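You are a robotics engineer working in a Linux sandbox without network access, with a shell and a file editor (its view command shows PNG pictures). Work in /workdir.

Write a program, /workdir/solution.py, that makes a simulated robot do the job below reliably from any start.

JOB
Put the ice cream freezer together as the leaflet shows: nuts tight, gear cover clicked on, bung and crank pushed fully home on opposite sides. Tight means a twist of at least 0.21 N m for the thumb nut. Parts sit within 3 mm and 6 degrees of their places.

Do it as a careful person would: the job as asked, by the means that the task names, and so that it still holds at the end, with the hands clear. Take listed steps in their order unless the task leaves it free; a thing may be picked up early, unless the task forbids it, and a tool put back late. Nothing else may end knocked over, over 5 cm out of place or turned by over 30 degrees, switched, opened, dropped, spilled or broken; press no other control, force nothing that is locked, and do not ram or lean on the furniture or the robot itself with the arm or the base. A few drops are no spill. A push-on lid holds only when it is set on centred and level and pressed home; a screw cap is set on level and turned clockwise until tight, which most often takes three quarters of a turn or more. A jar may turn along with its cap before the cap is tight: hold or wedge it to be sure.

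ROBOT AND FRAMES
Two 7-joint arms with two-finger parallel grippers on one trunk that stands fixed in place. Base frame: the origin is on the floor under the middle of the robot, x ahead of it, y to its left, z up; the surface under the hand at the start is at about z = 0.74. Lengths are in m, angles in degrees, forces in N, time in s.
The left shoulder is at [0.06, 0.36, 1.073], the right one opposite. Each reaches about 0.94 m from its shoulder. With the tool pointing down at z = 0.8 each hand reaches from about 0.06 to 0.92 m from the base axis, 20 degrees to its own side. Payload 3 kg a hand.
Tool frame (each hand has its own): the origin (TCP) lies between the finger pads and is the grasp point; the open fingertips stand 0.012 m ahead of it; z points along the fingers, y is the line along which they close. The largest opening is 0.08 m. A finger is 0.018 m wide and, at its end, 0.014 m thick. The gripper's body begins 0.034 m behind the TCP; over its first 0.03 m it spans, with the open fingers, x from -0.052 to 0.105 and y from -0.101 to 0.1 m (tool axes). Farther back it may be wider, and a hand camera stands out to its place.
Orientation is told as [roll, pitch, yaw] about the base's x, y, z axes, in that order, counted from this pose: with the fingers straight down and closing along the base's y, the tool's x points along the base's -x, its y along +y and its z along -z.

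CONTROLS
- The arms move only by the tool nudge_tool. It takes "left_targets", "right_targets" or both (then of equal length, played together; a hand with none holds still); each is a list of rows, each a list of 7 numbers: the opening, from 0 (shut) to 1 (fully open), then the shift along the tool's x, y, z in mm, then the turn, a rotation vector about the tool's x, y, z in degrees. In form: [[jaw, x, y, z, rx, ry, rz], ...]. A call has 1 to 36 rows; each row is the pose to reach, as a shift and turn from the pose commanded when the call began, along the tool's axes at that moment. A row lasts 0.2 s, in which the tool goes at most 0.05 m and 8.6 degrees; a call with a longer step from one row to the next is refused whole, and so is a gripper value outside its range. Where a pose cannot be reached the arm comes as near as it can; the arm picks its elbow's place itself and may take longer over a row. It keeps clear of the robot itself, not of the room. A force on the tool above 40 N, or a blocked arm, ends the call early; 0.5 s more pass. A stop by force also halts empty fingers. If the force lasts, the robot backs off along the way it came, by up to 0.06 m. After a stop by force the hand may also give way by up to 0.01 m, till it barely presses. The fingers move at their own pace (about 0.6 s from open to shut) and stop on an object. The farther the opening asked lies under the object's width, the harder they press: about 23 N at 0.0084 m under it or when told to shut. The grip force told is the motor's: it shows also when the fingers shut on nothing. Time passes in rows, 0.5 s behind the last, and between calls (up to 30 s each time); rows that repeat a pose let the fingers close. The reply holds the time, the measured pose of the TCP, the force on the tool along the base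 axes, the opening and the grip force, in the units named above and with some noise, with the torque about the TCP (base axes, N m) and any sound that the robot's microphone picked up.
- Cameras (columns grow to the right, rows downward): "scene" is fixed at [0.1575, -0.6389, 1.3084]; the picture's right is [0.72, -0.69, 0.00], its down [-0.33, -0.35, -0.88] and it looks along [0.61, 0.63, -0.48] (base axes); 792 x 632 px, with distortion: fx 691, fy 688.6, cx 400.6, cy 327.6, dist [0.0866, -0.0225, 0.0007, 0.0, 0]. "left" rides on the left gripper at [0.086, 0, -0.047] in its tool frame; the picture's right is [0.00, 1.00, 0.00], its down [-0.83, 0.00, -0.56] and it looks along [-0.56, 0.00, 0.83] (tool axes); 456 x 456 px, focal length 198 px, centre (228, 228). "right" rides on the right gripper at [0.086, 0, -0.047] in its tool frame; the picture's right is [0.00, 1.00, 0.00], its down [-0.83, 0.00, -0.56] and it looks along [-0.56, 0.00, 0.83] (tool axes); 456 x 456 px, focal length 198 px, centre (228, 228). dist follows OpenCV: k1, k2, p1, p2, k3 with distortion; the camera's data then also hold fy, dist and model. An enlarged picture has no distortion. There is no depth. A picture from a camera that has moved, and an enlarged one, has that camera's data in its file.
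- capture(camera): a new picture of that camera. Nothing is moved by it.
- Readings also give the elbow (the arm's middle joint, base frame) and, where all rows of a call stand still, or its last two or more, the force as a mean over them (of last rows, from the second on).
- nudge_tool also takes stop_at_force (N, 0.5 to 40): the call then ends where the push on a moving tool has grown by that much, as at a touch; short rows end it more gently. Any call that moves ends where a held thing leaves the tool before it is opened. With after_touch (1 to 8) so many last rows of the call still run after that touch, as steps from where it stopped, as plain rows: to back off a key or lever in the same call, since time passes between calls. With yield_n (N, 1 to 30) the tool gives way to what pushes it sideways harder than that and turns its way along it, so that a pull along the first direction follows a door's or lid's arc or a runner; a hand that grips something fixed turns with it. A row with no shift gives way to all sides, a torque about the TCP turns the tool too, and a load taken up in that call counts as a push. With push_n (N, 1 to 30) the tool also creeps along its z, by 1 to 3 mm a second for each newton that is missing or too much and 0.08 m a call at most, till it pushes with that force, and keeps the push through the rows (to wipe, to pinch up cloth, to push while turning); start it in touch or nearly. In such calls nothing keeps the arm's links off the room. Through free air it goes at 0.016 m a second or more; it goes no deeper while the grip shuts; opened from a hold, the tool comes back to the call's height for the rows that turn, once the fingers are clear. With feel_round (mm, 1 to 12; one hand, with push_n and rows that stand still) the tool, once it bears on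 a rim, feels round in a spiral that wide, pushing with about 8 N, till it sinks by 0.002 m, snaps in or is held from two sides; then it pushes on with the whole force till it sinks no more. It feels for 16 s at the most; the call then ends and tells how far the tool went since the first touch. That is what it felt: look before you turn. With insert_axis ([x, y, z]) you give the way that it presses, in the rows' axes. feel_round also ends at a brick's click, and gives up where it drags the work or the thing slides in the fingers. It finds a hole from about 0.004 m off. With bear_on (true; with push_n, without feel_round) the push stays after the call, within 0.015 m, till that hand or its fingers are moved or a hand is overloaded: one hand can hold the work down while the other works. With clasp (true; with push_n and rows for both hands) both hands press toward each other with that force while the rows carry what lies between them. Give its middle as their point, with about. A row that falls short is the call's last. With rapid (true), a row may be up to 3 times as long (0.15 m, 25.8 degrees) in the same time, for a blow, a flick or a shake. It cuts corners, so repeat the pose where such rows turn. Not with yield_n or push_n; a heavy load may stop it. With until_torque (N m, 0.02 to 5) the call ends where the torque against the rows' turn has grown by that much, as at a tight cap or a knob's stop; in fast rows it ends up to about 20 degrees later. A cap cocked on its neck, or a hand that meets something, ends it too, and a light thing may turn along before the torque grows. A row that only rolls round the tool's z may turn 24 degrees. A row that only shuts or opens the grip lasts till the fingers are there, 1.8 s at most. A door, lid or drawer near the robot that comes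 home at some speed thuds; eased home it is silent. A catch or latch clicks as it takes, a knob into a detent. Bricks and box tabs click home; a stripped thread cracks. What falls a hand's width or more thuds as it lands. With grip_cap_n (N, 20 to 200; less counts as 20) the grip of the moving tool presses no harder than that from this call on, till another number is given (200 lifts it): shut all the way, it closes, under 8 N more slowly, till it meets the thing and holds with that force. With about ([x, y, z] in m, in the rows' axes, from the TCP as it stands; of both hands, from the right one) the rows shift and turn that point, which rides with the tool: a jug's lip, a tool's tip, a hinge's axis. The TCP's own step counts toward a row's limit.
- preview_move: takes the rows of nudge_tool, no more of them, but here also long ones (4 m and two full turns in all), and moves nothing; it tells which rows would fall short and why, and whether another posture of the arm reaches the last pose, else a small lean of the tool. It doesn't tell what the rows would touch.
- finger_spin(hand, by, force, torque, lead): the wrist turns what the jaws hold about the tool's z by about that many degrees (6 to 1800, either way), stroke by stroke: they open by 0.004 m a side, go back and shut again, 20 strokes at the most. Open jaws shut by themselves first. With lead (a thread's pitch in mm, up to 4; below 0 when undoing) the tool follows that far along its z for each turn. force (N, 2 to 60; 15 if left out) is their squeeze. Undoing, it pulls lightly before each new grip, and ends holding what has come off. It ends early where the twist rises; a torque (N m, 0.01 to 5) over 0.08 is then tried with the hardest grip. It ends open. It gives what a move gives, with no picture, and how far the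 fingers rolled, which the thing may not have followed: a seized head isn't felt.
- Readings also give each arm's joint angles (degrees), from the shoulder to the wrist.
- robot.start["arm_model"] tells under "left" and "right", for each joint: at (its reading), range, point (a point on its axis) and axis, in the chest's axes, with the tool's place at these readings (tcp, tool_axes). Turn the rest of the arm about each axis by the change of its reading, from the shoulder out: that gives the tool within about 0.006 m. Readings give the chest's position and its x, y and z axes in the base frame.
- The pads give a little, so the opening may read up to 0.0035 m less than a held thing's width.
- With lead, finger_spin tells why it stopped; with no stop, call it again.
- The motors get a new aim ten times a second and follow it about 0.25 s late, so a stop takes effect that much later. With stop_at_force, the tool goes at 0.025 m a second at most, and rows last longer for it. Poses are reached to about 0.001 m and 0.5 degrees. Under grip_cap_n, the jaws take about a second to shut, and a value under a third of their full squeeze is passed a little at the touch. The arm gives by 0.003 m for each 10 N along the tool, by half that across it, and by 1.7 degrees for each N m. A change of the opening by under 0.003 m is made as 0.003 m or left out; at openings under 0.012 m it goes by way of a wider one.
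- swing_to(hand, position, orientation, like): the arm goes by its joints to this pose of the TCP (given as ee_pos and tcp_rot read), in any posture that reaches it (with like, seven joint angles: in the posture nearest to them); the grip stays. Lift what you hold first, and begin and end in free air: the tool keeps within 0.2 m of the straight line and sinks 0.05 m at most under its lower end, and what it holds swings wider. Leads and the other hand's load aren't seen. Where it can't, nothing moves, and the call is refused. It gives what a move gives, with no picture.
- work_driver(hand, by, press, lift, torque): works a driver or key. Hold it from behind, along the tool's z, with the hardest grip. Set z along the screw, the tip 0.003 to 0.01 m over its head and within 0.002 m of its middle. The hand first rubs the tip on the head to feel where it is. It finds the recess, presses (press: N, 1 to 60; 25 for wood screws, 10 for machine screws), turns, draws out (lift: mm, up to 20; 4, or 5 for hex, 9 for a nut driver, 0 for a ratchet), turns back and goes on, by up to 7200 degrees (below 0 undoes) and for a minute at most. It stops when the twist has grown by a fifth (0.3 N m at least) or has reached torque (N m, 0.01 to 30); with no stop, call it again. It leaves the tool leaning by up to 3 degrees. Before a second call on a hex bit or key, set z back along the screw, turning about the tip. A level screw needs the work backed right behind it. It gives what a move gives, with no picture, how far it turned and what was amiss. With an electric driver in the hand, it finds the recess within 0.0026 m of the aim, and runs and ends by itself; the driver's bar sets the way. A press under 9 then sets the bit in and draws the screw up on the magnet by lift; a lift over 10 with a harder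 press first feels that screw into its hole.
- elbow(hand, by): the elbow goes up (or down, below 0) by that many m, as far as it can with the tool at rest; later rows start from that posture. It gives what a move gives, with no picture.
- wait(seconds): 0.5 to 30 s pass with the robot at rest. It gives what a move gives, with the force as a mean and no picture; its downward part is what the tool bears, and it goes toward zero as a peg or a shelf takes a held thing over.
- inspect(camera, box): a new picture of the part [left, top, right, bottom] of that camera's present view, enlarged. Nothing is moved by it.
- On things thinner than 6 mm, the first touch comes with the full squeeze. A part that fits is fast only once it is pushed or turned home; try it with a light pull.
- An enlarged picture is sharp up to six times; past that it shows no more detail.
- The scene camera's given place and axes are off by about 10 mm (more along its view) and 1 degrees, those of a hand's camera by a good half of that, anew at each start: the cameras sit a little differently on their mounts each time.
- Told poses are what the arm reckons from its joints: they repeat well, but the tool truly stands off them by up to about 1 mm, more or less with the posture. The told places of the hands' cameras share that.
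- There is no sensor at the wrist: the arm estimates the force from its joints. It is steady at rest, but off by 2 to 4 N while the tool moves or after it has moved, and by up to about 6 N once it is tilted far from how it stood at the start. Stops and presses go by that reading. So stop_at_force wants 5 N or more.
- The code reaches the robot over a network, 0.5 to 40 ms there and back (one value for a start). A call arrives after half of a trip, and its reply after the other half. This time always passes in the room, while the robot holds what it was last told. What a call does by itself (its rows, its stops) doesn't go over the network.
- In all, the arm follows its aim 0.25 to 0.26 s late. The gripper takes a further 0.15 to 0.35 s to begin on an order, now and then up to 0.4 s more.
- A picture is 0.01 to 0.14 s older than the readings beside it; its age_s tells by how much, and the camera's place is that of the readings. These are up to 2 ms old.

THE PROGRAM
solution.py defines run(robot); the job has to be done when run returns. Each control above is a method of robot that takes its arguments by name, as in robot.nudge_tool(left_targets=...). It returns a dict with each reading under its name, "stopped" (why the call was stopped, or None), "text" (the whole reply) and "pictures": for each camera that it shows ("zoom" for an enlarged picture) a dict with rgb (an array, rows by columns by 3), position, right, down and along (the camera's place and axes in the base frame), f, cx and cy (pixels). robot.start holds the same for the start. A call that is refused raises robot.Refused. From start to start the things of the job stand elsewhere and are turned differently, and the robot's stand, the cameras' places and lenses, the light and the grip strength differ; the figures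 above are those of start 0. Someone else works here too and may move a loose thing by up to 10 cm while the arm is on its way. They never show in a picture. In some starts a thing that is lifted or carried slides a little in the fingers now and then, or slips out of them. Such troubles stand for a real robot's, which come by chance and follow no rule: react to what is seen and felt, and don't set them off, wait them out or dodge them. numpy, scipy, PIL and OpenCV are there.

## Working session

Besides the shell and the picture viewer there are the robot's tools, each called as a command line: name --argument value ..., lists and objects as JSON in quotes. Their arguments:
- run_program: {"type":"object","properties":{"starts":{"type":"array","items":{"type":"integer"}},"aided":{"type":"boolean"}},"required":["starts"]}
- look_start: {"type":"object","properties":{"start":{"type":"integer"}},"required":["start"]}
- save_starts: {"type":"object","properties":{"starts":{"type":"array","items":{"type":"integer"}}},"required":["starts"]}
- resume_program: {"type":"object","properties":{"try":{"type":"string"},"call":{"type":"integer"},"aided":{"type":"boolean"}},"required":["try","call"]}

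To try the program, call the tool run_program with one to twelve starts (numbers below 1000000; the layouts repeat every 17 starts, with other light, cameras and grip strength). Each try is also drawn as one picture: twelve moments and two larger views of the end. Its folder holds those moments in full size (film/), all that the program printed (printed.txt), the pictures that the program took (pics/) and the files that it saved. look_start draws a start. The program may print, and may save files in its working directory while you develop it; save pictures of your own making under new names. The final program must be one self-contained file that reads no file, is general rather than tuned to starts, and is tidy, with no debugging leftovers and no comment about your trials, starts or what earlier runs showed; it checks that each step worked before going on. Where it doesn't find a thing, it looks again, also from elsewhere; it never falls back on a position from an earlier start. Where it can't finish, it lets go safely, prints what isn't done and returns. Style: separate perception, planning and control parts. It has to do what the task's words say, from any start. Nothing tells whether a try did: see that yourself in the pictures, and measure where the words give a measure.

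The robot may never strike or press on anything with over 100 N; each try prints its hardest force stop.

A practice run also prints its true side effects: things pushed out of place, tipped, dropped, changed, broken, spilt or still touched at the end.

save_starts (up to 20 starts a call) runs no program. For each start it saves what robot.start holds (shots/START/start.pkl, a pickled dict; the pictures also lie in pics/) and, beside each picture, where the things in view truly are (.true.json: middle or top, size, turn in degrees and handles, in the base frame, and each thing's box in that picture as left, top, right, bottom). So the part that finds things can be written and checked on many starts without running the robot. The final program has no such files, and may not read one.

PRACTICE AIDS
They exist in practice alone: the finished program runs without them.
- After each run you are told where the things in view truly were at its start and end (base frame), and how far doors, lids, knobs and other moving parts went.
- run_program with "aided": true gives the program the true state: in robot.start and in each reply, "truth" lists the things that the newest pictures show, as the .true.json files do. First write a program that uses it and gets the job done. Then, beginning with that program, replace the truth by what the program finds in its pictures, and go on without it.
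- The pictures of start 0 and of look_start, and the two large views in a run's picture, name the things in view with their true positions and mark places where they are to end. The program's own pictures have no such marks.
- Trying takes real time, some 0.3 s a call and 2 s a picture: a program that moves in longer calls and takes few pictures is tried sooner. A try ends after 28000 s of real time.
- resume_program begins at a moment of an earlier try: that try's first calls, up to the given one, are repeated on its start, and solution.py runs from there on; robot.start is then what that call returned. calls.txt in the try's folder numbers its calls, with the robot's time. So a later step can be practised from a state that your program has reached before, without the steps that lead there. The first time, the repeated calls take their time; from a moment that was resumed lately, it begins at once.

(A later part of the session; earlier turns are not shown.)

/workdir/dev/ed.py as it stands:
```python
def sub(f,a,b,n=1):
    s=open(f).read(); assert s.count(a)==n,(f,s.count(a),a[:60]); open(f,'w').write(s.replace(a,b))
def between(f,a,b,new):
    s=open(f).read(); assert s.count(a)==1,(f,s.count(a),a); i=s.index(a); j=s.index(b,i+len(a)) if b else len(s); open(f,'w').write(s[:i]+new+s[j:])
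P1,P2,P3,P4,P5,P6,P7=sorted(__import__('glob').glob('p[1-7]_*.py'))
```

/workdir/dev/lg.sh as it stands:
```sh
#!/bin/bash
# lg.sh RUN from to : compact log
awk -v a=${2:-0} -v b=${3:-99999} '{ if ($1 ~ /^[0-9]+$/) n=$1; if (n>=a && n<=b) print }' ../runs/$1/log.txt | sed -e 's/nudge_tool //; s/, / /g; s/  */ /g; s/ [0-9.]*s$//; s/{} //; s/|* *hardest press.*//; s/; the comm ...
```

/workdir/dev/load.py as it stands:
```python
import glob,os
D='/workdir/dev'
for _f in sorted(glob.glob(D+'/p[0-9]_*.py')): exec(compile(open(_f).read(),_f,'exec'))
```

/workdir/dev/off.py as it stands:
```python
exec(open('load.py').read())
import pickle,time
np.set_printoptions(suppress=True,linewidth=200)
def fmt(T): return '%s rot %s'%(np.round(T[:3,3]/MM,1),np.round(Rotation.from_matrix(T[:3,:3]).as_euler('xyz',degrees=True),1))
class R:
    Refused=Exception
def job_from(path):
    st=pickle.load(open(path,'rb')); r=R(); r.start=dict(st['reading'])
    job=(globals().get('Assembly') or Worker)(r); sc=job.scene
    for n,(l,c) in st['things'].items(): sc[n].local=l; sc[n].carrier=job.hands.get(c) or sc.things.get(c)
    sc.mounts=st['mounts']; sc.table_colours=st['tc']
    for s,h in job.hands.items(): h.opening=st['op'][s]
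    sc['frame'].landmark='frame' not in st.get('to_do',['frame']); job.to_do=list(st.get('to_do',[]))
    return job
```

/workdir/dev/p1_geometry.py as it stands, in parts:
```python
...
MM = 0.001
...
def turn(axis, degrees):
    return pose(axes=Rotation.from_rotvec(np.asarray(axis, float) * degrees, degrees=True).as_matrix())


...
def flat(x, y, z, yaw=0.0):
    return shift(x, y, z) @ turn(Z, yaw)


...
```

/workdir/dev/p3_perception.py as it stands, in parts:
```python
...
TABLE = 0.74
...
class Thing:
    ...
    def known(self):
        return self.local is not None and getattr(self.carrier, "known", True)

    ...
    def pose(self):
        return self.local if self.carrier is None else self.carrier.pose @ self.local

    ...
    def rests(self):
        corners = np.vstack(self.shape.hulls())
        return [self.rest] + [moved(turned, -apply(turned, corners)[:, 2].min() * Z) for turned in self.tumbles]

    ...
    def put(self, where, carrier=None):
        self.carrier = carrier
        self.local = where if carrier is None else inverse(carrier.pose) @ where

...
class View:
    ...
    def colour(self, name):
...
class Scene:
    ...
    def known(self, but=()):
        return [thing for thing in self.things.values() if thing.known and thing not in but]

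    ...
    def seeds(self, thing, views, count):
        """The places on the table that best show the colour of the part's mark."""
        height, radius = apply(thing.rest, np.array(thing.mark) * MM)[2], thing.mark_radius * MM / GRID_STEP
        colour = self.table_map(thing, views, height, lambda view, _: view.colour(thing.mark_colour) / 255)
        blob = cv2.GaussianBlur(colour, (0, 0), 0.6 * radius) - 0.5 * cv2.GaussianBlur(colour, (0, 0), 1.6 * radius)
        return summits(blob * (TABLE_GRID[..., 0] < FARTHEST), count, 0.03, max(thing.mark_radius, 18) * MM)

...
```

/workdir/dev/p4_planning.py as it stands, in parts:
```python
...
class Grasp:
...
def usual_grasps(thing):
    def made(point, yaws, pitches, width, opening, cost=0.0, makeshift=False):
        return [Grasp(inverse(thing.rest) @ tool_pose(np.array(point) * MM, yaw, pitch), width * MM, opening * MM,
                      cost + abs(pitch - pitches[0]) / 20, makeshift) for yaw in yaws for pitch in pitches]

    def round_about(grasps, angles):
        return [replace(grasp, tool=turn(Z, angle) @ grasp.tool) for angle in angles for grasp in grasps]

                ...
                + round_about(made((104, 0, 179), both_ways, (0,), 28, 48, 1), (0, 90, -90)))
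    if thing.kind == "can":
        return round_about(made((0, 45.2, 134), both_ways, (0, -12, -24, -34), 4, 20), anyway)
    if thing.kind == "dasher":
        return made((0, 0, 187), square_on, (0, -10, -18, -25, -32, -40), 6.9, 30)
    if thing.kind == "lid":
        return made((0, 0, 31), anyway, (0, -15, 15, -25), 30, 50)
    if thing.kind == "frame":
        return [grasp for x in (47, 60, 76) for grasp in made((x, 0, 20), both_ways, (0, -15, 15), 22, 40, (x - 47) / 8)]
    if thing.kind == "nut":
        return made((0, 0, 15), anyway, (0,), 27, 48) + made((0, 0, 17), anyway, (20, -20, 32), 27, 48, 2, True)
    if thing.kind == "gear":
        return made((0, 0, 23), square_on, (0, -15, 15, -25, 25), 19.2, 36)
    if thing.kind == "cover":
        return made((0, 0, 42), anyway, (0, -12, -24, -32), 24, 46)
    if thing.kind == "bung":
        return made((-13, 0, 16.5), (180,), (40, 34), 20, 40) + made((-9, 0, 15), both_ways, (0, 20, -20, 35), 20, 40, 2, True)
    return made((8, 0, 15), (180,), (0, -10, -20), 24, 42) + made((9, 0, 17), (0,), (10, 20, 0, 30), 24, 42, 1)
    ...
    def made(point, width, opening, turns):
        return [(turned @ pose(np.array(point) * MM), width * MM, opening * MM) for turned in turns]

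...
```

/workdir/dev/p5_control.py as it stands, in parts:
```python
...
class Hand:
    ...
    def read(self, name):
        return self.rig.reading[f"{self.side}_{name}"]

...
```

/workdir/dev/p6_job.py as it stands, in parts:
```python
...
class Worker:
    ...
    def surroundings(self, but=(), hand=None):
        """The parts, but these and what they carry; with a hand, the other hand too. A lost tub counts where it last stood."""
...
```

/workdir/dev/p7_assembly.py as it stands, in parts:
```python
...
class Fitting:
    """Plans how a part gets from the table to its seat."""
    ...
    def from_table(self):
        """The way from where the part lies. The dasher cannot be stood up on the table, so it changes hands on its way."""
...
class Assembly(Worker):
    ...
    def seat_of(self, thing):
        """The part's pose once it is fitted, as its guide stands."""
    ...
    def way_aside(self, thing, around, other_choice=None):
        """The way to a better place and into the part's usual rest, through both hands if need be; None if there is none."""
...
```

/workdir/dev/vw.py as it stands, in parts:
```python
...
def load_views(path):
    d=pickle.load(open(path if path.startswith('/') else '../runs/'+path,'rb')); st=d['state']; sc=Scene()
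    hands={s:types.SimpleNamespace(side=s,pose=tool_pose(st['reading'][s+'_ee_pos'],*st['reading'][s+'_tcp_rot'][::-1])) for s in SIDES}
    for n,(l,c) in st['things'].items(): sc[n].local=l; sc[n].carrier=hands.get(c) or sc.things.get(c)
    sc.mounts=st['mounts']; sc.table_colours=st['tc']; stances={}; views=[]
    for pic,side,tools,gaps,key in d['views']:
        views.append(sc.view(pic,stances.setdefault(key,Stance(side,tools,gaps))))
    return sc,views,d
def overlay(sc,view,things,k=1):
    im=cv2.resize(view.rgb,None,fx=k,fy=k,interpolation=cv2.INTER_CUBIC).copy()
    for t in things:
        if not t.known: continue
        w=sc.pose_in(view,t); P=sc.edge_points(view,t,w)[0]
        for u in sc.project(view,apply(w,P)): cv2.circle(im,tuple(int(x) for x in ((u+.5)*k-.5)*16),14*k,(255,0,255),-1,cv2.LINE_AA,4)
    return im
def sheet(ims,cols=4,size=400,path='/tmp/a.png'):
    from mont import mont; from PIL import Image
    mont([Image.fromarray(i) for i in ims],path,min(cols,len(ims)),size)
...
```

```bash
cd /workdir/dev; ls ../runs/047_start104 | head -50; ls ../runs/047_start97 | grep -v "^v[0-9]" | head -50; ./lg.sh 047_start104 0 100000 200 | tail -50
```

```text
calls.txt
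ck_bung_20.pkl
ck_bung_32.pkl
ck_can_157.pkl
ck_cover_533.pkl
ck_crank_562.pkl
ck_dasher_198.pkl
ck_firstnut_320.pkl
ck_frame_254.pkl
ck_frame_262.pkl
ck_frame_273.pkl
ck_frame_284.pkl
ck_gear_502.pkl
ck_lid_223.pkl
ck_recover_258.pkl
ck_recover_270.pkl
ck_recover_282.pkl
ck_recover_29.pkl
ck_recover_607.pkl
ck_secondnut_414.pkl
film
film.png
log.txt
pics
printed.txt
solution.py
v001.jpg
v002.jpg
v003.jpg
v004.jpg
v005.jpg
v006.jpg
v007.jpg
v008.jpg
v009.jpg
v010.jpg
v011.jpg
v012.jpg
v013.jpg
v014.jpg
v015.jpg
v016.jpg
v017.jpg
v018.jpg
v019.jpg
v020.jpg
v021.jpg
v022.jpg
v023.jpg
v024.jpg
calls.txt
ck_bung_22.pkl
ck_can_137.pkl
ck_can_167.pkl
ck_can_208.pkl
ck_can_227.pkl
ck_can_245.pkl
ck_can_283.pkl
ck_can_302.pkl
ck_can_322.pkl
ck_recover_164.pkl
ck_recover_204.pkl
ck_recover_223.pkl
ck_recover_241.pkl
ck_recover_279.pkl
ck_recover_298.pkl
ck_recover_318.pkl
ck_recover_350.pkl
film
film.png
log.txt
pics
printed.txt
solution.py
views_id_179.pkl
views_id_186.pkl
views_id_204.pkl
views_id_216.pkl
views_id_223.pkl
views_id_241.pkl
views_id_257.pkl
views_id_279.pkl
views_id_291.pkl
views_id_298.pkl
views_id_311.pkl
views_id_318.pkl
views_id_331.pkl
views_id_338.pkl
views_su_173.pkl
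views_su_188.pkl
views_su_192.pkl
views_su_194.pkl
views_su_196.pkl
views_su_212.pkl
views_su_233.pkl
views_su_251.pkl
views_su_262.pkl
views_su_265.pkl
views_su_268.pkl
views_su_271.pkl
# agree tub [0.91 0.8 ] [670.1 52.2 740.3] rot [ 0.1 0.2 -137.6] v156
## [569] grip crank right [ 687.5 -251.1 755. ] rot [180. 0. -94.6]
570 right 7 [0.5 -151.3 45.8 106.6 1.7 -2.1 -24.5] -> [0.5281 -0.3976 1.0009] [0.0 2.9 49.6] F [-1.3 -1.9 -0.2] J [8 -7 -12] gap 0.0419 0 t 1102.7
571 right 10 [0.5 -223.5 -26.4 164.8 0.9 -2.8 -35.8] {'stop_at_force': 15} -> [0.6877 -0.2516 0.825] [-0.2 -0.1 85.3] F [0.0 0.7 -0.3] J [11 35 -1] gap 0.0419 0 t 1114.3
# agree crank [0.89 0.93] [ 688.1 -243.8 752. ] rot [ 90. 0. -94.7] v157
573 right 2 [0.5 0.2 0.4 35.0 -0.2 0.1 -0.0] -> [0.687 -0.2512 0.7907] [0.5 -0.1 85.3] F [0.3 1.3 -1.5] J [10 39 0] gap 0.0419 0 t 1115.5
574 right 2 [0.5 0.6 -0.7 27.7 0.5 0.1 -0.0] {'stop_at_force': 10} -> [0.6878 -0.2519 0.7621] [-0.1 -0.1 85.3] F [0.8 1.0 -0.4] J [10 42 0] gap 0.0419 0 t 1117.1
575 right 1 [0.5 -0.1 0.4 7.1 -0.1 0.1 -0.0] {'stop_at_force': 10} -> [0.6874 -0.2521 0.7548] [-0.1 -0.1 85.3] F [0.8 0.5 -0.2] J [10 43 0] gap 0.0419 0 t 1117.9
576 right 2 [0.0 0.0 0.0 0.0 0.0 0.0 0.0] -> [0.6875 -0.252 0.755] [-0.1 -0.1 85.3] F [0.8 0.7 0.3] J [10 43 0] gap 0.0227 42 t 1119.7
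577 right 3 [0.0 -0.0 -0.0 -10.0 0.0 0.0 0.0] -> [0.6879 -0.2516 0.7658] [-0.3 0.1 85.3] F [-0.4 0.7 -2.3] J [12 42 -2] gap 0.0227 43 t 1120.8
578 right 3 [0.0 0.0 -0.1 -20.0 0.0 0.0 0.0] -> [0.6878 -0.2521 0.7856] [-0.3 0.1 85.3] F [-0.1 -0.8 -3.3] J [12 40 -2] gap 0.0227 43 t 1121.9
# agree crank [0.91 0.86] right [-8.6 0.6 3.3] rot [-90. 0.4 -0.2] v158
580 right 14 [0.0 -92.2 68.7 -152.2 -85.9 -34.1 33.7] -> [0.6263 -0.1545 0.9377] [90.3 0.0 42.1] F [1.1 1.1 -2.1] J [-10 58 16] gap 0.0227 43 t 1125.5
581 right 5 [0.0 -0.2 -0.3 120.3 -0.1 -0.1 -0.1] -> [0.5455 -0.065 0.9374] [90.2 0.0 42.0] F [3.1 0.7 -1.3] J [-4 46 18] gap 0.0227 43 t 1127.0
582 right 1 [0.0 -0.2 0.6 -0.3 -0.2 0.0 -0.1] {'stop_at_force': 10} -> [0.5456 -0.0649 0.9383] [90.7 0.0 42.1] F [2.3 1.0 -1.5] J [-4 46 18] gap 0.0227 43 t 1127.7
# agree crank [0.85 0.83] right [-8.1 -0.3 2.6] rot [-90.3 0.4 -0.5] v159
# agree tub [0.76 0.88] [670.4 48.4 741.2] rot [ 0.2 0. -138. ] v161
# agree frame [0.88 0.79] tub [ -0.3 0.8 177.9] rot [ 0.1 0.2 -0.3] v163
585 right 1 [0.0 1.3 2.3 -1.2 0.8 -0.8 0.4] {'stop_at_force': 10} -> [0.5455 -0.0662 0.9401] [89.7 -0.1 41.1] F [3.5 1.4 -1.5] J [-5 45 18] gap 0.0227 43 t 1128.8
586 right 2 [0.0 -11.6 0.5 -0.1 -0.2 0.2 0.5] {'stop_at_force': 10} -> [0.5545 -0.0588 0.941] [90.1 0.7 41.2] F [1.4 1.5 -0.6] J [-4 46 18] gap 0.0227 43 t 1129.8
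# agree crank [0.8 0.83] right [-8. -0.5 2.4] rot [-90. 0.2 -0.2] v165
# agree tub [0.78 0.82] [670.3 49.2 741.2] rot [ 0.1 0.1 -137.8] v167
# agree frame [0.85 0.9 ] tub [ 0.1 0.4 177.9] rot [ 0.1 0.2 -0.1] v169
589 right 1 [0.0 0.1 -0.5 -0.2 -0.2 0.8 -0.7] {'stop_at_force': 10} -> [0.5548 -0.0586 0.9396] [90.1 -0.1 42.0] F [1.7 1.1 -0.4] J [-4 47 18] gap 0.0227 42 t 1131.3
590 right 19 [0.0 -27.5 0.9 0.0 -0.2 -0.0 0.1] {'stop_at_force': 15.0} -> [0.5747 -0.0402 0.9406] [90.5 0.4 42.2] F [-0.1 -0.6 -4.9] J [-2 51 19] gap 0.0227 43 t 1135.6
## [590] release crank [16.5 -0.4 0.1] rot [-0.6 -0.3 0.3]
591 right 2 [0.5 0.0 0.0 0.0 0.0 0.0 0.0] -> [0.575 -0.0401 0.9406] [90.5 0.3 42.3] F [0.8 -0.1 0.2] J [-2 51 19] gap 0.0378 0 t 1137.3
592 right 2 [0.5 0.0 -0.0 -15.0 0.0 0.0 0.0] -> [0.5851 -0.0513 0.9411] [90.5 0.4 42.3] F [0.9 2.1 -1.5] J [-3 52 19] gap 0.0378 0 t 1138.2
593 right 2 [0.5 0.0 -0.0 -25.0 0.0 0.0 0.0] -> [0.6022 -0.0705 0.9415] [90.4 0.3 42.3] F [1.2 1.9 -1.1] J [-4 54 18] gap 0.0378 0 t 1139.1
594 elbow right 0 {'hand': 'right' 'by': 0.2} -> [0.602 -0.0702 0.9413] [90.5 0.3 42.3] F [1.2 1.8 -1.0] J [-4 54 18] gap 0.0378 0 t 1140.0 right hand out of reach approached as far as the arm can: ro
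595 right 14 [0.2 42.2 38.2 43.3 90.3 -6.6 -6.5] -> [0.5427 -0.0665 0.98] [0.1 -8.4 41.7] F [0.5 -0.4 -1.0] J [21 6 10] gap 0.0138 0 t 1143.4
596 right 2 [0.2 6.5 0.2 39.4 0.0 0.4 -0.5] {'stop_at_force': 15} -> [0.5412 -0.0671 0.9392] [-0.4 -7.8 42.3] F [-0.5 -0.1 -0.6] J [21 10 10] gap 0.0138 0 t 1145.5
597 right 2 [0.0 0.0 0.0 0.0 0.0 0.0 0.0] -> [0.5413 -0.067 0.9392] [-0.3 -7.8 42.3] F [-0.5 -0.1 -0.6] J [21 10 10] gap 0.0 34 t 1146.8
598 right 2 [0.0 -9.7 -0.3 -10.4 0.0 0.0 0.0] -> [0.5472 -0.0617 0.9515] [-0.3 -7.8 42.3] F [0.0 -0.4 -1.3] J [21 10 10] gap 0.0 34 t 1147.7
599 right 36 [0.0 -52.4 -0.2 7.7 0.0 0.0 0.0] {'stop_at_force': 32.0} -> [0.5726 -0.0398 0.9504] [-0.2 -7.1 42.4] F [-2.1 -2.6 -1.5] J [22 15 10] gap 0.0 34 t 1154.2 stopped in row 30 (right hand): FO
600 right 3 [0.0 19.9 0.1 -2.4 0.0 0.0 0.0] -> [0.5575 -0.0521 0.9507] [-0.1 -7.7 42.4] F [0.3 -0.5 -2.4] J [21 12 11] gap 0.0 33 t 1155.3
601 right 2 [0.5 0.0 0.0 0.0 0.0 0.0 0.0] -> [0.5575 -0.0521 0.9505] [-0.1 -7.7 42.4] F [0.0 -0.6 -2.6] J [21 12 11] gap 0.04 0 t 1156.6
602 left 1 [0.4 -7.8 -0.1 -1.6 0.0 0.0 0.0] -> [0.7145 0.0943 0.9373] [-0.3 11.2 43.0] F [-1.4 -1.5 0.4] J [12 39 11] gap 0.0304 0 t 1157.5
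603 left 4 [0.4 13.6 -0.4 -68.7 0.0 0.0 0.0] -> [0.7139 0.0949 1.0066] [-0.3 11.2 43.0] F [-1.1 -0.2 -0.9] J [12 35 11] gap 0.0304 0 t 1158.8
604 left 18 [0.4 -38.1 496.1 -125.8 -9.8 -5.3 67.4] -> [0.4204 0.4994 1.1202] [-0.1 5.1 -25.2] F [0.5 0.3 -0.5] J [-9 -29 -9] gap 0.0304 0 t 1163.2
605 right 4 [0.8 -48.0 -1.3 -89.6 -0.3 7.7 -2.6] -> [0.5844 -0.0293 1.0461] [-0.3 -0.1 45.1] F [0.6 0.1 -3.0] J [22 14 11] gap 0.0602 0 t 1164.7
# agree tub [0.85 0.77] [675.2 57.8 740.3] rot [ 0.1 -0.1 -137.3] v171
# agree crank [0.84 0.63] tub [105.6 0.7 198.9] rot [-0.6 -0.3 1.2] v173
## [607] DONE crank [105.6 0.7 198.9] rot [-0.6 -0.3 1.2] short -0.5 clicks 0
## [607] checkpoint recover_607
608 wait right 0 {'seconds': 1} -> [0.5844 -0.0295 1.046] [-0.3 -0.2 45.1] F [0.6 0.0 -3.1] J [22 14 11] gap 0.0602 0 t 1167.0
609 left 2 [0.5 0.0 0.0 0.0 0.0 0.0 0.0] -> [0.4205 0.4994 1.1202] [0.0 5.3 -25.0] F [0.8 -0.2 -0.5] J [-9 -28 -9] gap 0.0422 0 t 1168.3
610 right 2 [0.9 0.0 0.0 0.0 0.0 0.0 0.0] -> [0.5844 -0.0295 1.046] [-0.3 -0.2 45.1] F [0.6 0.0 -3.1] J [22 14 11] gap 0.072 0 t 1169.4
611 right 18 [0.9 449.1 -216.1 -74.4 -1.1 5.2 20.1] -> [0.4205 -0.5002 1.1202] [0.3 5.1 24.9] F [0.8 0.1 -1.5] J [-3 -29 -14] gap 0.072 0 t 1173.5
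## [611] real s 1811
```

```bash
cd /workdir/dev; grep -n "^##" ../runs/047_start104/log.txt | awk -F'[][]' '$2>=254 && $2<=320' | cut -c1-200
python3 - <<'E'
exec(open('off.py').read())
j=job_from('../runs/047_start104/ck_frame_273.pkl')
for t in j.scene.known(): print(t.name, fmt(t.pose))
E
```

```text
283:## [254] DONE lid [ -0.6   0.7 146.1] rot [  0.   -0.2 135. ] short 0.1 clicks 0
284:## [254] checkpoint frame_254
285:## [254] grip frame right [ 758.6 -159.1  760. ] rot [180.    0.  -91.4]
290:## [258] TROUBLE the frame is not where it should be ['fit', 'insert', 'pick_up', 'grip', 'lose']
291:## [258] checkpoint recover_258
296:## [262] checkpoint frame_262
299:## [266] suspects frame [[836.0, -54.0], [956.0, 34.0]] near [ 760. -112.]
303:## [270] identify frame [836. -54.] [828.2 -49.1 740. ] rot [  0.    0.  -90.1] 
304:## [270] TROUBLE the frame is not where it should be ['_run_module_as_main', '_run_code', 'fit', 'plan', 'lose']
305:## [270] TROUBLE no grasp serves for the frame ['_run_module_as_main', '_run_code', 'fit', 'plan']
306:## [270] checkpoint recover_270
310:## [273] checkpoint frame_273
313:## [277] suspects frame [[840.0, -50.0], [960.0, 38.0]] near [828. -49.]
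318:## [282] identify frame [840. -50.] [828.3 -49.  740. ] rot [  0.    0.  -90.1] 
319:## [282] TROUBLE the frame is not where it should be ['_run_module_as_main', '_run_code', 'fit', 'plan', 'lose']
320:## [282] TROUBLE no grasp serves for the frame ['_run_module_as_main', '_run_code', 'fit', 'plan']
321:## [282] checkpoint recover_282
324:## [284] checkpoint frame_284
327:## [288] suspects frame [[840.0, -50.0], [960.0, 38.0]] near [828. -49.]
331:## [292] identify frame [840. -50.] [828.1 -49.  740. ] rot [  0.    0.  -90.2] 
332:## [292] grip frame right [ 827.8 -125.   760. ] rot [-180.    15.   -90.2]
355:## [314] release frame [-0.3  0.4  0.8] rot [ 0.1  0.2 -0.1]
362:## [320] DONE frame [ -0.5   0.1 177.7] rot [0.1 0.2 0.1] short -0.3 clicks 0
363:## [320] checkpoint firstnut_320
364:## [320] grip first nut right [ 669.6 -158.1  755. ] rot [180.   -0.  -44.6]
tub [671.1  52.  740. ] rot [  -0.1   -0.1 -134.5]
cover [ 851.7 -310.4  740. ] rot [-0. -0.  0.]
crank [ 688.1 -243.1  752. ] rot [ 90.    0.  -94.6]
block [796.8 458.5 740. ] rot [ 0. -0. 51.]
dasher [670.4  51.9 756.7] rot [ 0.4  0.1 45.5]
can [671.7  51.9 753.8] rot [-0.1  0.1  0.6]
lid [672.3  52.  886.1] rot [ 0.  -0.1  0.5]
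gear [658.8 486.4 740. ] rot [ 0.   0.  75.1]
bung [748.3 130.  834.8] rot [  -0.1    0.7 -134.6]
first nut [ 669.6 -158.1  740. ] rot [-0.   0.  60.4]
second nut [608.8 239.8 740. ] rot [0. 0. 0.]
first stud [745.3 -20.8 739.9] rot [  -0.1   -0.1 -134.5]
second stud [596.9 124.9 740.1] rot [  -0.1   -0.1 -134.5]
```

```bash
cd /workdir/runs; for d in 032* 033* 042* 044* 045* 047*; do n=$(grep -c "" $d/printed.txt); s=$(grep -a "slipped" $d/printed.txt | awk '{print $1,$2,$3}' | tr -d "[]'" | sed 's/ the$//' | tr '\n' ';'); e=$(grep -a "ALL DONE\|^STOP" $d/printed.txt | cut -c1-90); echo "$d | $s | $e"; done
```

```text
032_start43 |  | ALL DONE
032_start44 |  | STOP 314 Trouble('the right hand was stopped on its way') ['build:1890', 'persist:1772', '
032_start47 |  | ALL DONE
032_start50 | 198 frame; | STOP 334 Trouble('the first nut is not where it should be') ['build:1890', 'persist:1773',
033_start44 |  | STOP 632 Trouble('the crank was not found') ['build:1922', 'persist:1805', 'g:2324', 'fit:
033_start50 | 178 lid; | ALL DONE
033_start51 |  | ALL DONE
033_start52 | 252 first nut; | STOP 349 Trouble('the hand met the first nut') ['build:1922', 'persist:1805', 'g:2324', 'f
033_start53 |  | STOP 363 Trouble('no grasp serves for the first nut') ['build:1922', 'persist:1805', 'g:23
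033_start54 |  | STOP 96 Trouble('no clear way for the left hand') ['build:1922', 'persist:1805', 'g:2324',
033_start55 |  | ALL DONE
033_start56 | 65 bung;150 can;192 dasher; | STOP 305 Trouble('the dasher was not found') ['build:1922', 'persist:1805', 'g:2324', 'fit
042_start57 |  | ALL DONE
042_start58 | 239 first nut;470 cover; | STOP 584 Trouble('the right arm fell short') ['build:2183', 'persist:2058', 'g:2616', 'fit
042_start59 |  | STOP 500 Trouble('the right arm fell short') ['build:2183', 'persist:2058', 'g:2616', 'fit
042_start60 | 333 second nut; | ALL DONE
042_start61 | 63 bung;478 crank; | ALL DONE
042_start62 |  | ALL DONE
042_start63 |  | STOP 232 Trouble('the bung was not found') ['build:2183', 'persist:2058', 'g:2616', 'fit:2
042_start64 |  | ALL DONE
042_start65 |  | ALL DONE
042_start66 |  | STOP 475 Trouble('the second nut is not where it should be') ['build:2183', 'persist:2058'
042_start67 |  | STOP 483 Trouble('the right arm fell short') ['build:2183', 'persist:2058', 'g:2616', 'fit
042_start68 | 32 bung;511 cover;592 cover;635 cover; | STOP 632 Trouble('the right arm fell short') ['build:2183', 'persist:2058', 'g:2616', 'fit
044_start69 |  | ALL DONE
044_start70 |  | ALL DONE
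044_start71 |  | ALL DONE
044_start72 |  | ALL DONE
044_start73 | 489 crank; | STOP 668 Trouble('the crank was not found') ['build:2190', 'persist:2065', 'g:2626', 'fit:
044_start74 |  | ALL DONE
044_start75 | 334 second nut; | ALL DONE
044_start76 | 32 bung; | ALL DONE
044_start77 | 160 can;565 cover;621 cover;680 crank; | ALL DONE
044_start78 |  | ALL DONE
044_start79 |  | ALL DONE
044_start80 |  | ALL DONE
045_start81 | 244 first nut;267 first nut;436 second nut; | STOP 542 Trouble('no grasp serves for the second nut') ['build:2208', 'persist:2083', 'g:2
045_start82 |  | ALL DONE
045_start83 |  | ALL DONE
045_start84 |  | ALL DONE
045_start85 | 264 frame; | ALL DONE
045_start86 | 31 bung; | ALL DONE
045_start87 |  | ALL DONE
045_start88 | 178 dasher; | ALL DONE
045_start89 |  | ALL DONE
045_start90 | 154 can; | STOP 301 Trouble('the can was not found') ['build:2208', 'persist:2083', 'g:2644', 'fit:22
045_start91 |  | ALL DONE
045_start92 |  | ALL DONE
047_start100 |  | ALL DONE
047_start101 |  | ALL DONE
047_start102 |  | ALL DONE
047_start103 |  | ALL DONE
047_start104 | 29 bung; | ALL DONE
047_start93 | 33 bung; | ALL DONE
047_start94 |  | ALL DONE
047_start95 | 127 bung;561 gear; | ALL DONE
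047_start96 |  | ALL DONE
047_start97 | 164 can; | STOP 350 Trouble('the can was not found') ['build:2212', 'persist:2087', 'g:2669', 'fit:22
047_start98 |  | ALL DONE
047_start99 |  | ALL DONE
```

```bash
cd /workdir/dev; export OMP_NUM_THREADS=1; python3 - <<'E'
from ed import *
sub(P4,'''        return [grasp for x in (47, 60, 76) for grasp in made((x, 0, 20), both_ways, (0, -15, 15), 22, 40, (x - 47) / 8)]
''','''        return ([grasp for x in (47, 60, 76) for grasp in made((x, 0, 20), both_ways, (0, -15, 15), 22, 40, (x - 47) / 8)]
                + round_about(made((0, 35, 26.5), both_ways, (0, 20, -20, 32, -32), 5, 20, 4, True), range(-30, 211, 30)))
''')
E
python3 - <<'E'
exec(open('off.py').read())
j=job_from('../runs/047_start104/ck_frame_273.pkl'); t=j.scene['frame']
for x,y,yaw in ((.8283,-.049,-90.1),(.87,-.1,0),(.9,-.2,30),(.86,.2,60),(.9,.3,-30)):
    t.put(flat(x,y,TABLE,yaw)); t0=time.time()
    a=j.surroundings([t]); d=Fitting(t,j.seat_of(t),a).from_table(); c=j.way_aside(t,a)
    print(x,y,yaw,'direct',bool(d),'aside',c and (c.side,fmt(c.grasp.tool),c.grasp.makeshift,fmt(c.goal),round(c.cost,1)),round(time.time()-t0,1))
E
```

```text
0.8283 -0.049 -90.1 direct False aside ('right', '[ -0.  -35.   26.5] rot [180. -32. 180.]', True, '[ 670. -460.  740.] rot [  0.    0.  -90.1]', np.float64(7.2)) 1.3
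0.87 -0.1 0 direct False aside ('right', '[ -0.  -35.   26.5] rot [180. -32.  -0.]', True, '[ 670. -460.  740.] rot [  0.   0. -90.]', np.float64(8.3)) 1.0
0.9 -0.2 30 direct False aside ('right', '[-30.3 -17.5  26.5] rot [180.  20. 120.]', True, '[ 670. -460.  740.] rot [  0.   0. 120.]', np.float64(7.3)) 1.0
0.86 0.2 60 direct False aside None 1.1
0.9 0.3 -30 direct False aside None 0.9
```

```bash
cd /workdir/dev; grep "^##" ../runs/047_start97/log.txt | awk -F'[][]' '$2>=137' | cut -c1-190 | head -60; cat ../runs/047_start97/printed.txt | tail -5 | cut -c1-200
```

```text
## [137] DONE bung [-109.7   -0.2   95. ] rot [ 0.   0.6 -0.2] short -0.3 clicks 0
## [137] checkpoint can_137
## [137] grip tub right [753.6 -37.4 918.9] rot [-179.9    0.1  -62.6]
## [151] grip can left [780.5 321.8 874. ] rot [-180.   -0. -165.]
## [164] TROUBLE the load slipped out of the left hand ['insert', 'carry', 'travel', 'follow', 'play']
## [164] checkpoint recover_164
## [165] TROUBLE the can is not where it should be ['_run_module_as_main', '_run_code', 'recover', 'lose']
## [167] checkpoint can_167
## [173] find can 2 None 
## [173] suspects can [[876.0, 226.0], [932.0, 62.0]] near [789. 276.]
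## [179] identify can [876. 226.] None 
## [186] identify can [932.  62.] None 
## [188] find can 3 None 
## [188] suspects can [[880.0, 222.0]] near [789. 276.]
## [192] find can 4 None 
## [192] suspects can [[884.0, 230.0], [932.0, 70.0]] near [789. 276.]
## [194] find can 5 None 
## [194] suspects can [[888.0, 226.0], [932.0, 86.0]] near [789. 276.]
## [196] find can 6 None 
## [196] suspects can [[928.0, 94.0], [884.0, 222.0]] near [789. 276.]
## [204] identify can [928.  94.] [853.4 216.3 786.1] rot [99.  89.3 51.6] tumbled
## [204] TROUBLE the can is not where it should be ['_run_module_as_main', '_run_code', 'fit', 'plan', 'lose']
## [204] TROUBLE no grasp serves for the can ['_run_module_as_main', '_run_code', 'fit', 'plan']
## [204] checkpoint recover_204
## [208] checkpoint can_208
## [212] find can 2 None 
## [212] suspects can [[880.0, 222.0], [936.0, 58.0]] near [853. 216.]
## [216] identify can [880. 222.] None 
## [223] identify can [936.  58.] [840.5 203.  783.7] rot [ -0.9  88.9 -47.1] tumbled
## [223] TROUBLE the can is not where it should be ['_run_module_as_main', '_run_code', 'fit', 'plan', 'lose']
## [223] TROUBLE no grasp serves for the can ['_run_module_as_main', '_run_code', 'fit', 'plan']
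## [223] checkpoint recover_223
## [227] checkpoint can_227
## [233] find can 2 None 
## [233] suspects can [[932.0, 54.0], [880.0, 222.0]] near [841. 203.]
## [241] identify can [932.  54.] [842.2 204.4 783.2] rot [  1.8  88.8 -44.5] tumbled
## [241] TROUBLE the can is not where it should be ['_run_module_as_main', '_run_code', 'fit', 'plan', 'lose']
## [241] TROUBLE no grasp serves for the can ['_run_module_as_main', '_run_code', 'fit', 'plan']
## [241] checkpoint recover_241
## [245] checkpoint can_245
## [251] find can 2 None 
## [251] suspects can [[880.0, 222.0], [936.0, 54.0]] near [842. 204.]
## [257] identify can [880. 222.] None 
## [260] TROUBLE no hand has room there ['find_lost', 'search', 'examine', 'vantage', 'reach']
## [262] find can 3 None 
## [262] suspects can [[936.0, 50.0], [880.0, 218.0]] near [842. 204.]
## [265] find can 4 None 
## [265] suspects can [[884.0, 226.0], [936.0, 62.0]] near [842. 204.]
## [268] find can 5 None 
## [268] suspects can [[932.0, 82.0], [892.0, 218.0]] near [842. 204.]
## [271] find can 6 None 
## [271] suspects can [[932.0, 86.0], [888.0, 214.0]] near [842. 204.]
## [279] identify can [932.  86.] [853.  216.4 786.2] rot [ -99.7   89.4 -147.1] tumbled
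## [279] TROUBLE the can is not where it should be ['_run_module_as_main', '_run_code', 'fit', 'plan', 'lose']
## [279] TROUBLE no grasp serves for the can ['_run_module_as_main', '_run_code', 'fit', 'plan']
## [279] checkpoint recover_279
## [283] checkpoint can_283
## [287] find can 2 None 
## [287] suspects can [[880.0, 222.0], [936.0, 58.0]] near [853. 216.]
## [291] identify can [880. 222.] None 
298 ['can'] no grasp serves for the can
318 ['can'] the can is not where it should be
318 ['can'] no grasp serves for the can
350 ['can'] the can was not found
STOP 350 Trouble('the can was not found') ['build:2212', 'persist:2087', 'g:2669', 'fit:2217', 'find_lost:2262', 'search:1950']
```

```bash
cd /workdir/dev; export OMP_NUM_THREADS=1; python3 - <<'E'
exec(open('vw.py').read())
ims=[]
for n in (179,186,204,223):
    sc,views,d=load_views(f'047_start97/views_id_{n}.pkl'); t=sc['can']; t.put(pose((.8534,.2163,.786))@turn(Z,-47.2)@turn(Y,90))
    ims+=[overlay(sc,v,[t]) for v in views]
sheet(ims,4,420)
E
grep -a -A14 "true" ../runs/047_start97/printed.txt | head -5; ls ../runs/*/views_id_* | wc -l
```

```text
110
```

View /tmp/a.png

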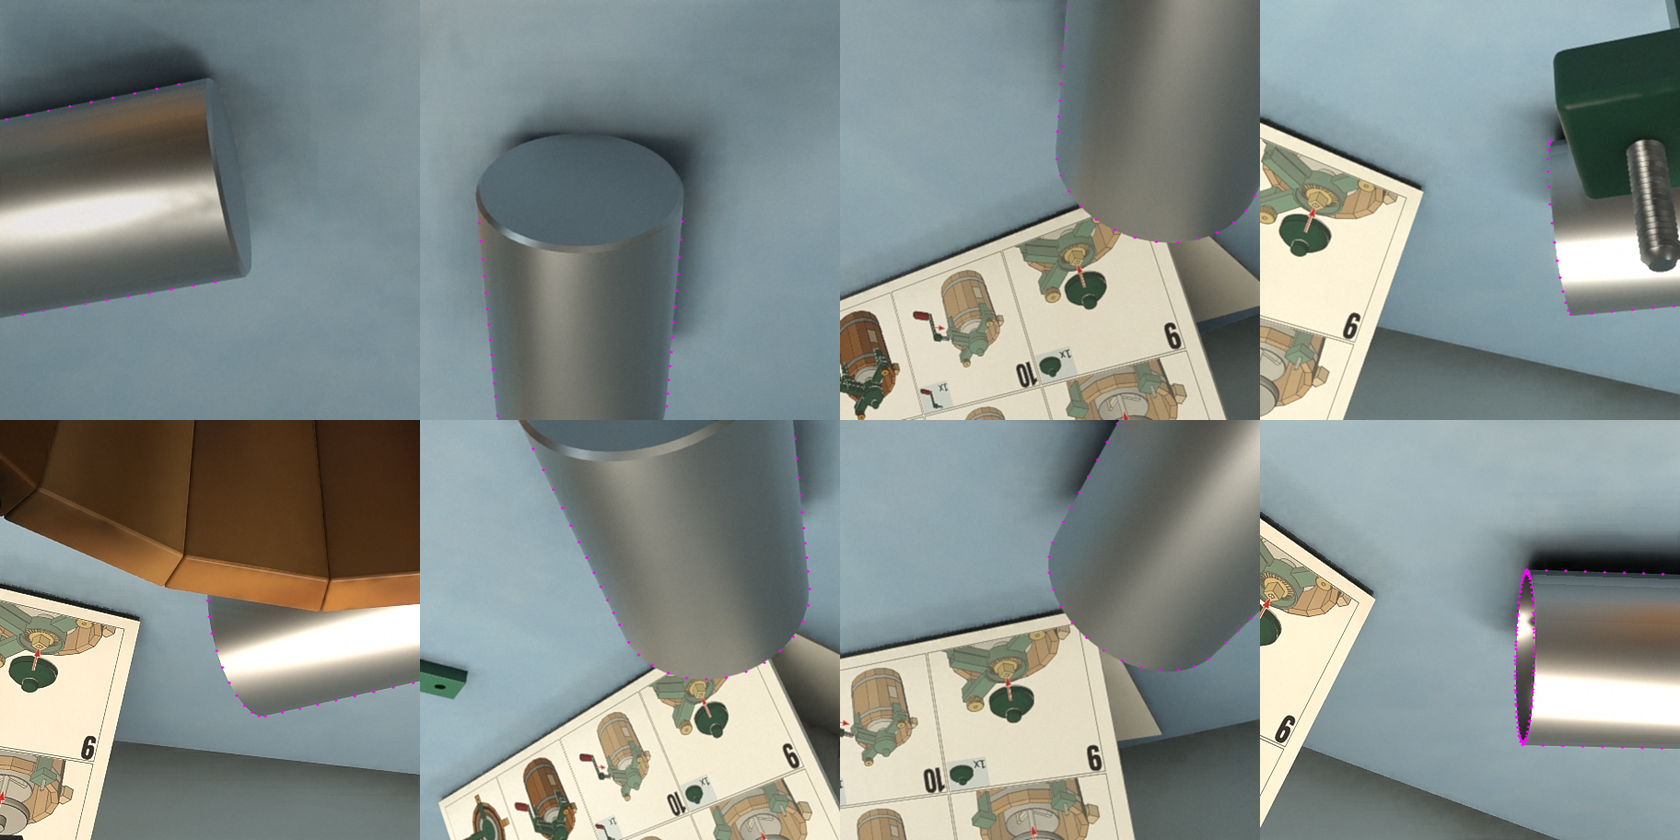

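```bash
cd /workdir/dev; export OMP_NUM_THREADS=1; grep "^##" ../runs/045_start90/log.txt | awk -F'[][]' '$2>=140' | cut -c1-160 | head -24; ls ../runs/045_start90 | grep views_ | tr '\n' ' '; python3 - <<'E'
exec(open('vw.py').read())
import glob
f=sorted(glob.glob('../runs/045_start90/views_su_*.pkl'),key=lambda s:int(s.split('_')[-1][:-4]))
sc,views,d=load_views(f[4][8:]); print(f[4],len(views))
for t in sc.known(): print(t.name,fmt(t.pose))
sheet([overlay(sc,v,[]) for v in views],3,456)
E
```

```text
## [142] grip can left [820.3 341.8 874. ] rot [-180.   -0. -165.]
## [154] TROUBLE the load slipped out of the left hand ['insert', 'carry', 'travel', 'follow', 'play']
## [154] checkpoint recover_154
## [155] TROUBLE the can is not where it should be ['_run_module_as_main', '_run_code', 'recover', 'lose']
## [157] checkpoint can_157
## [161] suspects can [] near [801. 252.]
## [163] suspects can [[940.0, 2.0]] near [801. 252.]
## [171] identify can [940.   2.] None 
## [173] suspects can [] near [801. 252.]
## [176] suspects can [] near [801. 252.]
## [179] suspects can [] near [801. 252.]
## [179] TROUBLE the can was not found ['_run_module_as_main', '_run_code', 'fit', 'find_lost', 'search']
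## [179] checkpoint recover_179
## [181] checkpoint can_181
## [187] suspects can [] near [801. 252.]
## [189] suspects can [[940.0, 2.0]] near [801. 252.]
## [197] identify can [940.   2.] None 
## [199] suspects can [] near [801. 252.]
## [202] suspects can [] near [801. 252.]
## [204] suspects can [] near [801. 252.]
## [204] TROUBLE the can was not found ['_run_module_as_main', '_run_code', 'fit', 'find_lost', 'search']
## [204] checkpoint recover_204
## [206] checkpoint can_206
## [212] suspects can [] near [801. 252.]
views_id_171.pkl views_id_197.pkl views_id_278.pkl views_su_161.pkl views_su_163.pkl views_su_173.pkl views_su_176.pkl views_su_179.pkl views_su_187.pkl views_su_189.pkl views_su_199.pkl views_su_202.pkl views_su_204.pkl views_su_212.pkl views_su_214.pkl views_su_218.pkl views_su_220.pkl views_su_223.pkl views_su_230.pkl views_su_232.pkl views_su_235.pkl views_su_238.pkl views_su_241.pkl views_su_249.pkl views_su_251.pkl views_su_255.pkl views_su_258.pkl views_su_261.pkl views_su_268.pkl views_su_270.pkl views_su_280.pkl views_su_282.pkl views_su_284.pkl views_su_292.pkl views_su_294.pkl views_su_297.pkl views_su_299.pkl views_su_301.pkl ../runs/045_start90/views_su_179.pkl 6
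tub [671.1  53.2 740. ] rot [  -0.    -0.  -134.1]
frame [ 775.7 -115.5  740. ] rot [ -0.  -0. -90.]
cover [ 844.7 -308.2  740. ] rot [0. 0. 0.]
crank [ 619.  -259.5  752. ] rot [ 90.   0. -65.]
block [884.4 460.9 740. ] rot [ 0.  -0.   3.1]
dasher [884.3 460.7 744. ] rot [-0.  -0.  93.4]
lid [667.8 358.7 740. ] rot [-0.  0.  0.]
gear [700.2 481.1 740. ] rot [ 0.   0.  -0.7]
bung [746.9 133.1 832.9] rot [  -0.1    0.8 -135.1]
first nut [ 610.7 -120.2  740. ] rot [-0.  0. -0.]
second nut [710.4 279.5 740. ] rot [  0.   0. -30.]
first stud [745.7 -19.2 740. ] rot [  -0.    -0.  -134.1]
second stud [596.4 125.7 740. ] rot [  -0.    -0.  -134.1]
```

View /tmp/a.png

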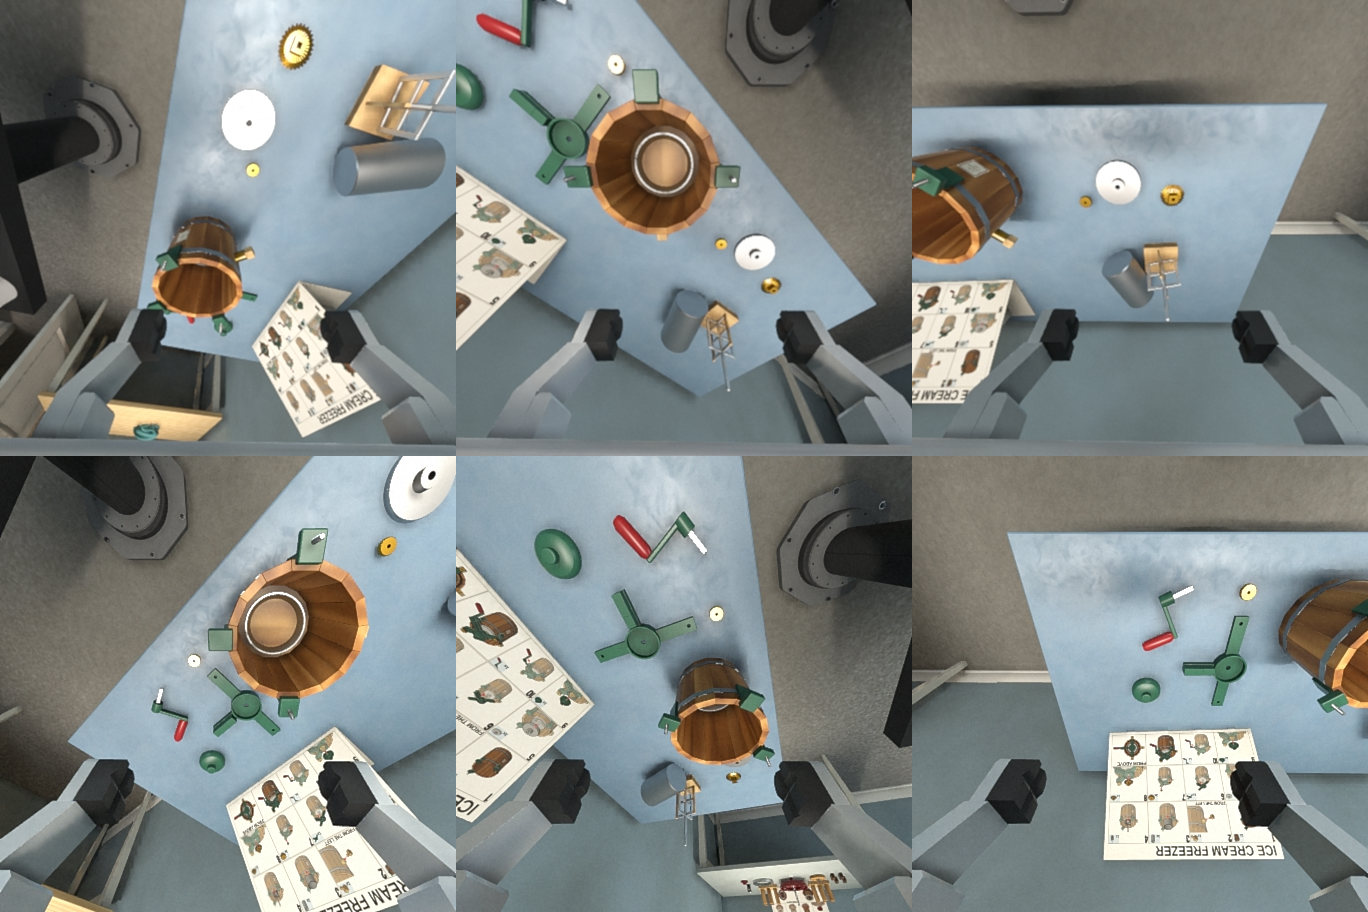

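```bash
cd /workdir/dev; export OMP_NUM_THREADS=1; cat > t22.py <<'E'
exec(open('vw.py').read())
import glob
ims=[]
for run,ns in (('045_start90',(161,163,173,179)),('047_start97',(173,188,196))):
  for n in ns:
    sc,views,d=load_views(f'{run}/views_su_{n}.pkl'); t=sc['can']; t.put(None)
    for col in ('dark','steel'):
        l=replace(t,rest=t.rests[1],mark=(0,0,70),mark_colour=col)
        print(run,n,len(views),col,np.round(np.array(sc.seeds(l,views,3))/MM).tolist())
    if n in(161,173) and len(views)==2: 
        for v in views: ims+=[v.rgb,np.dstack([v.colour('dark'),v.colour('steel'),v.colour('dark')*0])]
sheet(ims,4,400)
E
python3 t22.py
```

```text
045_start90 161 2 dark [[620.0, 726.0], [704.0, -530.0], [576.0, 726.0]]
045_start90 161 2 steel [[964.0, -86.0], [964.0, -174.0], [964.0, -10.0]]
045_start90 163 3 dark [[704.0, -530.0], [844.0, -530.0], [804.0, -530.0]]
045_start90 163 3 steel [[964.0, -78.0], [964.0, -170.0], [964.0, -2.0]]
045_start90 173 4 dark [[708.0, -530.0], [520.0, -530.0], [804.0, -530.0]]
045_start90 173 4 steel [[616.0, -86.0], [964.0, -86.0], [964.0, -174.0]]
045_start90 179 6 dark [[944.0, 402.0], [620.0, 726.0], [660.0, 726.0]]
045_start90 179 6 steel [[964.0, -94.0], [964.0, -182.0], [964.0, -294.0]]
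047_start97 173 2 dark [[640.0, 726.0], [668.0, -530.0], [600.0, 726.0]]
047_start97 173 2 steel [[964.0, -126.0], [952.0, -226.0], [904.0, 170.0]]
047_start97 188 3 dark [[668.0, -530.0], [708.0, -526.0], [948.0, -530.0]]
047_start97 188 3 steel [[964.0, -122.0], [948.0, -226.0], [964.0, -30.0]]
047_start97 196 6 dark [[644.0, 726.0], [684.0, 726.0], [604.0, 726.0]]
047_start97 196 6 steel [[952.0, -238.0], [964.0, -130.0], [912.0, 178.0]]
```

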